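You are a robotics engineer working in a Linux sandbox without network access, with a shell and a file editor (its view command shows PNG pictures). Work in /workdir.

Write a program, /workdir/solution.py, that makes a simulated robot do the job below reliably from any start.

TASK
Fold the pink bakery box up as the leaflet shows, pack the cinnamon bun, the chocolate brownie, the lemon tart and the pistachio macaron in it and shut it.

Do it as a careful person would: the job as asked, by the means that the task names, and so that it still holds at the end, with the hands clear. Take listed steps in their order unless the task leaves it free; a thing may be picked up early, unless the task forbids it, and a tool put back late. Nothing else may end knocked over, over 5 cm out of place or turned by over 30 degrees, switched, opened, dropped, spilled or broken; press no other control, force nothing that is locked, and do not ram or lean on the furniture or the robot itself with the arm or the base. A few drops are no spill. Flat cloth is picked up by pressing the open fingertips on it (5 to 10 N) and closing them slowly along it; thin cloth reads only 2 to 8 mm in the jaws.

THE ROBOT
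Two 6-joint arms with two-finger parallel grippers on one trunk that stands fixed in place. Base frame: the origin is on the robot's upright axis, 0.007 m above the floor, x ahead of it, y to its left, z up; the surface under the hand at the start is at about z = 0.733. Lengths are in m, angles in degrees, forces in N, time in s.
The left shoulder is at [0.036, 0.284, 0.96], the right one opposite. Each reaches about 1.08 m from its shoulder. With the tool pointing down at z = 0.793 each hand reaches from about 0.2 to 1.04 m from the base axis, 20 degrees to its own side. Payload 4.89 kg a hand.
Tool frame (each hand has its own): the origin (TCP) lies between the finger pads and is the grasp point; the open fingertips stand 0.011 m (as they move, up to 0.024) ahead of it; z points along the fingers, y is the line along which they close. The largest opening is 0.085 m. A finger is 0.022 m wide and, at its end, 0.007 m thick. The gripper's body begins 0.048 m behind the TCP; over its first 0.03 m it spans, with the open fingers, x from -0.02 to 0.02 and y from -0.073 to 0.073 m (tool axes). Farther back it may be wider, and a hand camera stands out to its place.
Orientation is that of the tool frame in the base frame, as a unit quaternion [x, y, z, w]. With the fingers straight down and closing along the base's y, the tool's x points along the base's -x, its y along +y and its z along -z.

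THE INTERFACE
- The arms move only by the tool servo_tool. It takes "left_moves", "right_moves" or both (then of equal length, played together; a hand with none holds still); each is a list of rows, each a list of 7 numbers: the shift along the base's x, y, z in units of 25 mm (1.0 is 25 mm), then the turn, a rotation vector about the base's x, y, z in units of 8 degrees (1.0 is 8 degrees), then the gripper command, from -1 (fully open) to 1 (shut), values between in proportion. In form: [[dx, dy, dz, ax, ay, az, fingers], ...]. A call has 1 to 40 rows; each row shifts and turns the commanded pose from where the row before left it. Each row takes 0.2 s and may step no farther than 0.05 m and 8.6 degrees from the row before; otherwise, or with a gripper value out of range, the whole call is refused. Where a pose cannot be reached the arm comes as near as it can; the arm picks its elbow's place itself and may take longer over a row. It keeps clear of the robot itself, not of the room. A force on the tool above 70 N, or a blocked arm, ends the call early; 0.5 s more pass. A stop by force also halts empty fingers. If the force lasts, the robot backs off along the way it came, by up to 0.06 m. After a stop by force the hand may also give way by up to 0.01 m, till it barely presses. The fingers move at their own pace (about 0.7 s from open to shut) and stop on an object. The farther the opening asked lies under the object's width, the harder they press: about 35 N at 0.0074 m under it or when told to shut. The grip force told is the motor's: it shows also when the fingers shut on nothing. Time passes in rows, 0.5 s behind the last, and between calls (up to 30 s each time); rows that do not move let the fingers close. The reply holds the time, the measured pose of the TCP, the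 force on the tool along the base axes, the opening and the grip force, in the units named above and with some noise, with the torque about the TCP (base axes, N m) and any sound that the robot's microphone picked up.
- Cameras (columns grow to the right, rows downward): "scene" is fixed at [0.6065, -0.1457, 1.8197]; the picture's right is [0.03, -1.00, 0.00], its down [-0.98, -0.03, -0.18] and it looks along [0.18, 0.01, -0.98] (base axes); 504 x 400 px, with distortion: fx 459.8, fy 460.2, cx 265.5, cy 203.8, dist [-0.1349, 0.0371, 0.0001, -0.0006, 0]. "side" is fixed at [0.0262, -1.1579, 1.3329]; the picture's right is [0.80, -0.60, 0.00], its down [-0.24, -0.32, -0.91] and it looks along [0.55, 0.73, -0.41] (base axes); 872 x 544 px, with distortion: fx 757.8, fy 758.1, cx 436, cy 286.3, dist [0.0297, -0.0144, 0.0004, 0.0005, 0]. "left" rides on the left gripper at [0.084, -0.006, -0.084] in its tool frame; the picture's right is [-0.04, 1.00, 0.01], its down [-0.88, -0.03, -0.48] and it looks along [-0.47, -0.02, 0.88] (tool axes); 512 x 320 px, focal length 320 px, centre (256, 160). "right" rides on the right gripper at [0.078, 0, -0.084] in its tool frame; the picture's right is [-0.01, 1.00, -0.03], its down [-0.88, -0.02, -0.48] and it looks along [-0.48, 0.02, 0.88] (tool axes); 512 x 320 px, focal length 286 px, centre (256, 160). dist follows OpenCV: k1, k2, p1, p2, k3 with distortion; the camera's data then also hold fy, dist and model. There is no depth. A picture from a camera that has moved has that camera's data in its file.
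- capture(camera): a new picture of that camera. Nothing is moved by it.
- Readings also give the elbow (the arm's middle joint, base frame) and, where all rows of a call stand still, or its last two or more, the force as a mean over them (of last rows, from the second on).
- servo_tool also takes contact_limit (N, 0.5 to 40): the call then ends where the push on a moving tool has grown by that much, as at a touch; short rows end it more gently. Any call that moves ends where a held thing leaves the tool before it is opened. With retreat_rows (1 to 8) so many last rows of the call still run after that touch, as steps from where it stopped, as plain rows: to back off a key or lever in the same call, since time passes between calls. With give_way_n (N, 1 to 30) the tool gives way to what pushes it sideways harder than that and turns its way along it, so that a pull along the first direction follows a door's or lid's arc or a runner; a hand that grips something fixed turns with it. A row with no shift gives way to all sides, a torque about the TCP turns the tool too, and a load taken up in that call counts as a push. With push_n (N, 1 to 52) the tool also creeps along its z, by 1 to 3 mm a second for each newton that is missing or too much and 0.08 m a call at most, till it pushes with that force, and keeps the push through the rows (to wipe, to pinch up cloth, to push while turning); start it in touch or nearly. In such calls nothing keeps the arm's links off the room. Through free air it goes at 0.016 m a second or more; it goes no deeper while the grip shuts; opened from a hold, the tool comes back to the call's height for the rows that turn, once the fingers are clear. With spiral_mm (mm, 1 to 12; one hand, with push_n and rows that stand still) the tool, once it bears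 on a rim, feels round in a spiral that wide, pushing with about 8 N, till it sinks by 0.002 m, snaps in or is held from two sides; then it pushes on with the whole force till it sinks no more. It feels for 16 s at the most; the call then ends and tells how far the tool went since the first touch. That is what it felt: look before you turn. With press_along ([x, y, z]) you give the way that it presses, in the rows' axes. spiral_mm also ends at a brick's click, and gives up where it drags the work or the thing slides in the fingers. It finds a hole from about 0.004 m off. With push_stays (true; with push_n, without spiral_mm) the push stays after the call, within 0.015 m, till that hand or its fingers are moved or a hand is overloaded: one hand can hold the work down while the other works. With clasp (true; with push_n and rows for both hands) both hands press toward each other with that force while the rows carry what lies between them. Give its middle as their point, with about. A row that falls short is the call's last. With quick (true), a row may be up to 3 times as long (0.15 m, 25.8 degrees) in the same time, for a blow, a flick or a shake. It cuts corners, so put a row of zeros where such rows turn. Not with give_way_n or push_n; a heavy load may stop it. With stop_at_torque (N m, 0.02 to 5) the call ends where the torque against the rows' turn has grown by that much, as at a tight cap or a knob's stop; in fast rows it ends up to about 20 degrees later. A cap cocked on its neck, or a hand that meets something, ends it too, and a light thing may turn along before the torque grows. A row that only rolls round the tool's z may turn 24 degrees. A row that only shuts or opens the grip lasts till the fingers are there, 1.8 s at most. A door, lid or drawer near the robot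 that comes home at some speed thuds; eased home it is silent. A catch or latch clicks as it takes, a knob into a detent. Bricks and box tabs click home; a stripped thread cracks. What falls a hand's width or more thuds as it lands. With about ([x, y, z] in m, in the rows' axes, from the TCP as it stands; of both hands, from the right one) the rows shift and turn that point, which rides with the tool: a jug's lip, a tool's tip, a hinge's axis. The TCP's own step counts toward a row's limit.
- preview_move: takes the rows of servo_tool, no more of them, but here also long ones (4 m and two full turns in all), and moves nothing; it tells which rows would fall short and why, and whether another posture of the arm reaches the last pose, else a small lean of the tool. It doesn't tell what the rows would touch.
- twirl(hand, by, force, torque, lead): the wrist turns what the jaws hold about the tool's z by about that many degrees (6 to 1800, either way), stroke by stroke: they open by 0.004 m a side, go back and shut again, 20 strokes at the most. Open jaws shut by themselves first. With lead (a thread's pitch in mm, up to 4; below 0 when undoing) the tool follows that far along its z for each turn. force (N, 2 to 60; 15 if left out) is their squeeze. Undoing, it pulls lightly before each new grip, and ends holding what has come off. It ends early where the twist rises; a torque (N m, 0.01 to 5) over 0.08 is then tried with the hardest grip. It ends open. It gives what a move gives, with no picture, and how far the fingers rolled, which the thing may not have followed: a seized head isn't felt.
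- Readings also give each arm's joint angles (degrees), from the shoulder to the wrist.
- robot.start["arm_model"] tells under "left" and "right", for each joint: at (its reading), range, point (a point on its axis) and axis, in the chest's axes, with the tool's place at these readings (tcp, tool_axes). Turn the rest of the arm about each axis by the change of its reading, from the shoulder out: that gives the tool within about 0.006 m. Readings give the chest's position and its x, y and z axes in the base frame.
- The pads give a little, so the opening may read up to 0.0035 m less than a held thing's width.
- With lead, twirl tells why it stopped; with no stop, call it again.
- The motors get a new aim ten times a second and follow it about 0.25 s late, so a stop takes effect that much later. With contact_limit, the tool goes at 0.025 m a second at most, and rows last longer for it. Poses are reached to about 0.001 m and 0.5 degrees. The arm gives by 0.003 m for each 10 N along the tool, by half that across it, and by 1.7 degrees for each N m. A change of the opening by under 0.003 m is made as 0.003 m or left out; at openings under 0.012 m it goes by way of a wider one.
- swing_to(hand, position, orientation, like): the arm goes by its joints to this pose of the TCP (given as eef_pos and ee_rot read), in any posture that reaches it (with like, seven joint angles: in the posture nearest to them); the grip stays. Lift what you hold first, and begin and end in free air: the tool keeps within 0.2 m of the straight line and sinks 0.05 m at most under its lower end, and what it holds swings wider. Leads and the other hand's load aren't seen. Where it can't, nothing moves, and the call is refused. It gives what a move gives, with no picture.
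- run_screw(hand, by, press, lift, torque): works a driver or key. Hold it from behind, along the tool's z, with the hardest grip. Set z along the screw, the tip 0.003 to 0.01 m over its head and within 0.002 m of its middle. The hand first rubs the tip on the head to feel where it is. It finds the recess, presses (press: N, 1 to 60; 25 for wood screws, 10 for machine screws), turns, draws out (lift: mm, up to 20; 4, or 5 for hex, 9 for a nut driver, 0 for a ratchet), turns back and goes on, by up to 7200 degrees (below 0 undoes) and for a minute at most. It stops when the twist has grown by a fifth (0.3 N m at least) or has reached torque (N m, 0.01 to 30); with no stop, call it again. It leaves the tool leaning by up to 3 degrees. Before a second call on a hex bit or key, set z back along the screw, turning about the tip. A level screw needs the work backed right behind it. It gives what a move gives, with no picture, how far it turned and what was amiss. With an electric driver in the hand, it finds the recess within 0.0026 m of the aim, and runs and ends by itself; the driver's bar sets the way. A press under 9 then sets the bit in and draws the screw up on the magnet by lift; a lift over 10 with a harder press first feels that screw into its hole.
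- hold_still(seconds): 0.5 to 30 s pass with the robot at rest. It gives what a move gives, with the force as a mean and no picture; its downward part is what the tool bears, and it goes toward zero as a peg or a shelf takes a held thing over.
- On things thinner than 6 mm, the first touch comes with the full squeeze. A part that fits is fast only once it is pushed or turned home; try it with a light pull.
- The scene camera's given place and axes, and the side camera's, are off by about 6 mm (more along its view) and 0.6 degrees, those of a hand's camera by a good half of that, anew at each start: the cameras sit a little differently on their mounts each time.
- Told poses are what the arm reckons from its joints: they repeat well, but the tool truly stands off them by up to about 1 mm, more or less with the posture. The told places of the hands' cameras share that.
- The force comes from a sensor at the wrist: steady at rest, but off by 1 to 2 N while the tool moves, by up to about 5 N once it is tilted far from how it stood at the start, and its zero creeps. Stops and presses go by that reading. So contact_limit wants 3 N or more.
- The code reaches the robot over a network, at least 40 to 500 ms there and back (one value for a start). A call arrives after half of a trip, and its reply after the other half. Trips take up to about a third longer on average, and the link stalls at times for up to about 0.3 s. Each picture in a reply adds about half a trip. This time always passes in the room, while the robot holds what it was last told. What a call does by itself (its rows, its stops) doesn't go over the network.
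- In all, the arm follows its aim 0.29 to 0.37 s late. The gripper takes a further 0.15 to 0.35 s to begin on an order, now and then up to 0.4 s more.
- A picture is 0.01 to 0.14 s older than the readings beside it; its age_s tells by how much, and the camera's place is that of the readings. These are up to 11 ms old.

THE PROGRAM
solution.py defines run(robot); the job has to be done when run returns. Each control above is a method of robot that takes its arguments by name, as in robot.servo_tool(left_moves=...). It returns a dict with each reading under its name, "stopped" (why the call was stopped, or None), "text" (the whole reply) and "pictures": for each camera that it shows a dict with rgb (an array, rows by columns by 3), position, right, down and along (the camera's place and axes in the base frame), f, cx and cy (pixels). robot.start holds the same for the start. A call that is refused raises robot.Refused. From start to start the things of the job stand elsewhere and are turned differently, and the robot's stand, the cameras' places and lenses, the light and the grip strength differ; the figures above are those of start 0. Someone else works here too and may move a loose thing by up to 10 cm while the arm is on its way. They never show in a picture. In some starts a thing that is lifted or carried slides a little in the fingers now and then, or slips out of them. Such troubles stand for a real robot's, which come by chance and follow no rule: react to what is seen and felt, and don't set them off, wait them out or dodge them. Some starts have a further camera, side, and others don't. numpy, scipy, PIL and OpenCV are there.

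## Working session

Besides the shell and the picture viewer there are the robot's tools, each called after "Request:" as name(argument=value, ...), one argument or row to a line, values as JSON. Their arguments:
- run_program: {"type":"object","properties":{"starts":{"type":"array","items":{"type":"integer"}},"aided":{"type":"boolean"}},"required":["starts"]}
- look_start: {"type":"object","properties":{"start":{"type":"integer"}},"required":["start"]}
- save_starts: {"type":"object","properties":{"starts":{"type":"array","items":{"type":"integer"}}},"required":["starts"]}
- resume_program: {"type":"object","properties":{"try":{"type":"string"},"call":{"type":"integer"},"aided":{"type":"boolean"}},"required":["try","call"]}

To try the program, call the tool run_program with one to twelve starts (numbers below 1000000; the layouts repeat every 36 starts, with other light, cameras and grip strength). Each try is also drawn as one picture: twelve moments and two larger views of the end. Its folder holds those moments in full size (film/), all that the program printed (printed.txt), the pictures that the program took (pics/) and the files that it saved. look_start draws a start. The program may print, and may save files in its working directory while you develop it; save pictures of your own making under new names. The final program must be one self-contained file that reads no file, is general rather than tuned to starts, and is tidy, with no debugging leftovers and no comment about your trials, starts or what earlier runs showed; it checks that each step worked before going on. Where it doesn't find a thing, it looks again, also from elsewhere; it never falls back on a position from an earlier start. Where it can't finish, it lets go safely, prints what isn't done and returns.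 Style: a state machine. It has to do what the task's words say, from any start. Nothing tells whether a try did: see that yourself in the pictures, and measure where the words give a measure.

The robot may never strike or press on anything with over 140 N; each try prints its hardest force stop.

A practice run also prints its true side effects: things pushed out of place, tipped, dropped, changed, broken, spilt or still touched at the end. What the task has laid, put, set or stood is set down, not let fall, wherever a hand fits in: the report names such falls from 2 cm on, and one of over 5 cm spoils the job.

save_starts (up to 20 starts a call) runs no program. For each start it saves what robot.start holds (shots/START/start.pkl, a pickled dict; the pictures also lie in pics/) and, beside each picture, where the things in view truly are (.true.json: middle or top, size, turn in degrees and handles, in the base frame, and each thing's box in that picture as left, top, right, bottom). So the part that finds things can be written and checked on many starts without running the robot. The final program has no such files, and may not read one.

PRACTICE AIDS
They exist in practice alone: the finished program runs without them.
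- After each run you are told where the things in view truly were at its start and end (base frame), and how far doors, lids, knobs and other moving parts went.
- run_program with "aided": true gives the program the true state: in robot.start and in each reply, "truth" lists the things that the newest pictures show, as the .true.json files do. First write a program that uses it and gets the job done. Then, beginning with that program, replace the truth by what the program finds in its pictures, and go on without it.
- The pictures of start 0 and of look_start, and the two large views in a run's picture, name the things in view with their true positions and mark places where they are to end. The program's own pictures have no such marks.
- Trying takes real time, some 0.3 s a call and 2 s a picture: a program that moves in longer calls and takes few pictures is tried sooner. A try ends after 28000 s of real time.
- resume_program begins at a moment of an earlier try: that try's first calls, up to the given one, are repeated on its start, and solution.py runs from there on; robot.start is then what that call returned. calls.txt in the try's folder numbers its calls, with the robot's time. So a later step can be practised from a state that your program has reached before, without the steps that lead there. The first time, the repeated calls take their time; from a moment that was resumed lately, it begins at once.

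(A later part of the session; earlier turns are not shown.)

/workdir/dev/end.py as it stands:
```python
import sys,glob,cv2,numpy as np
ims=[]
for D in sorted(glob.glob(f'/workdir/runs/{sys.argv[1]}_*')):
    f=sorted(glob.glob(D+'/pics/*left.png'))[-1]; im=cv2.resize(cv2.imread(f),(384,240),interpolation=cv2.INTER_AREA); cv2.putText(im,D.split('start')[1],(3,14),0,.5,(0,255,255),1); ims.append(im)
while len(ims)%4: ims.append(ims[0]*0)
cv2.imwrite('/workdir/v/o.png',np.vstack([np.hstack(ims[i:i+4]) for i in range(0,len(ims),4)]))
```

```bash
cd /workdir && python3 dev/end.py 065; ls -la solution.py v/o.png; cat src/[a-z]_*.py | cmp - solution.py && echo same; python3 -m py_compile solution.py && echo ok
```

```text
-rw-r--r-- 1 agent agent   74198 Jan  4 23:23 solution.py
-rw-r--r-- 1 agent agent 1362377 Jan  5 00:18 v/o.png
same
ok
```

View /workdir/v/o.png

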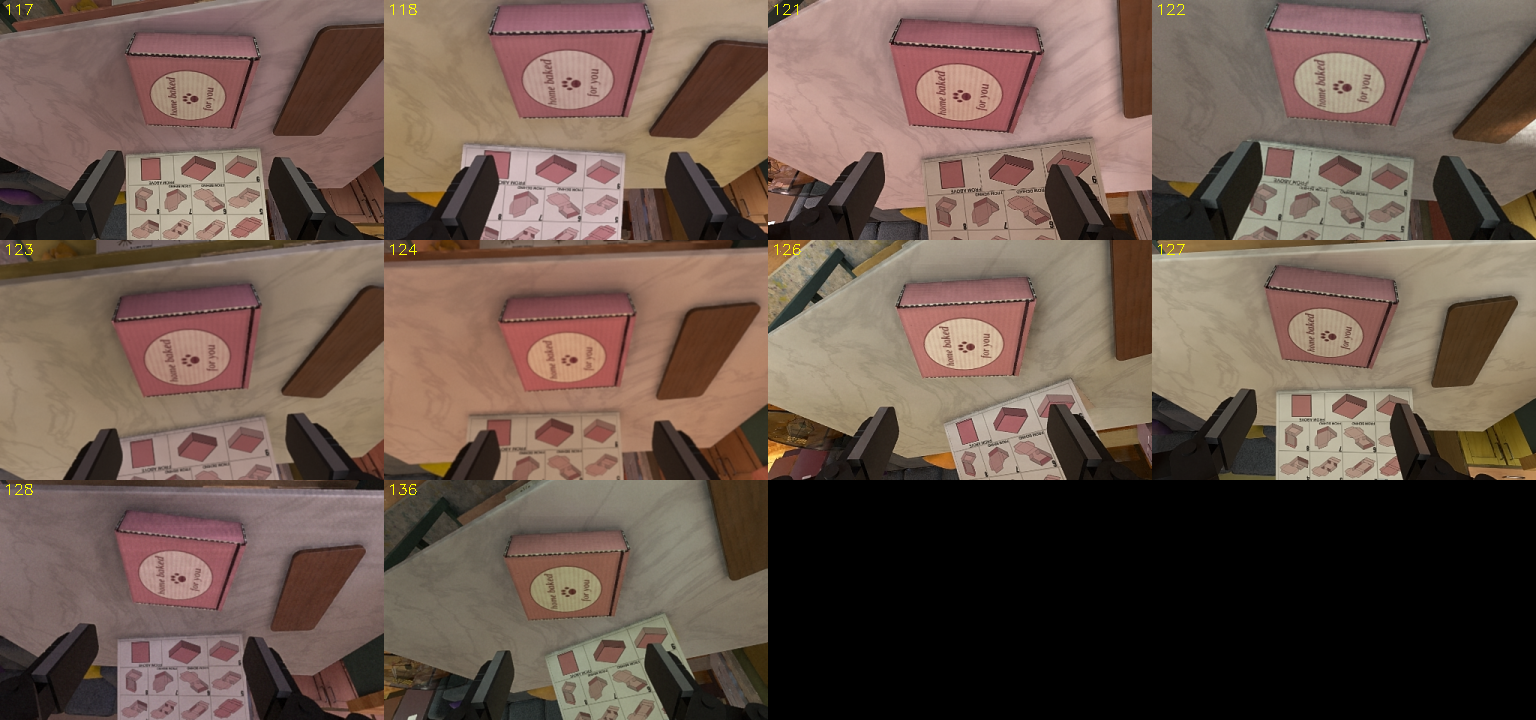

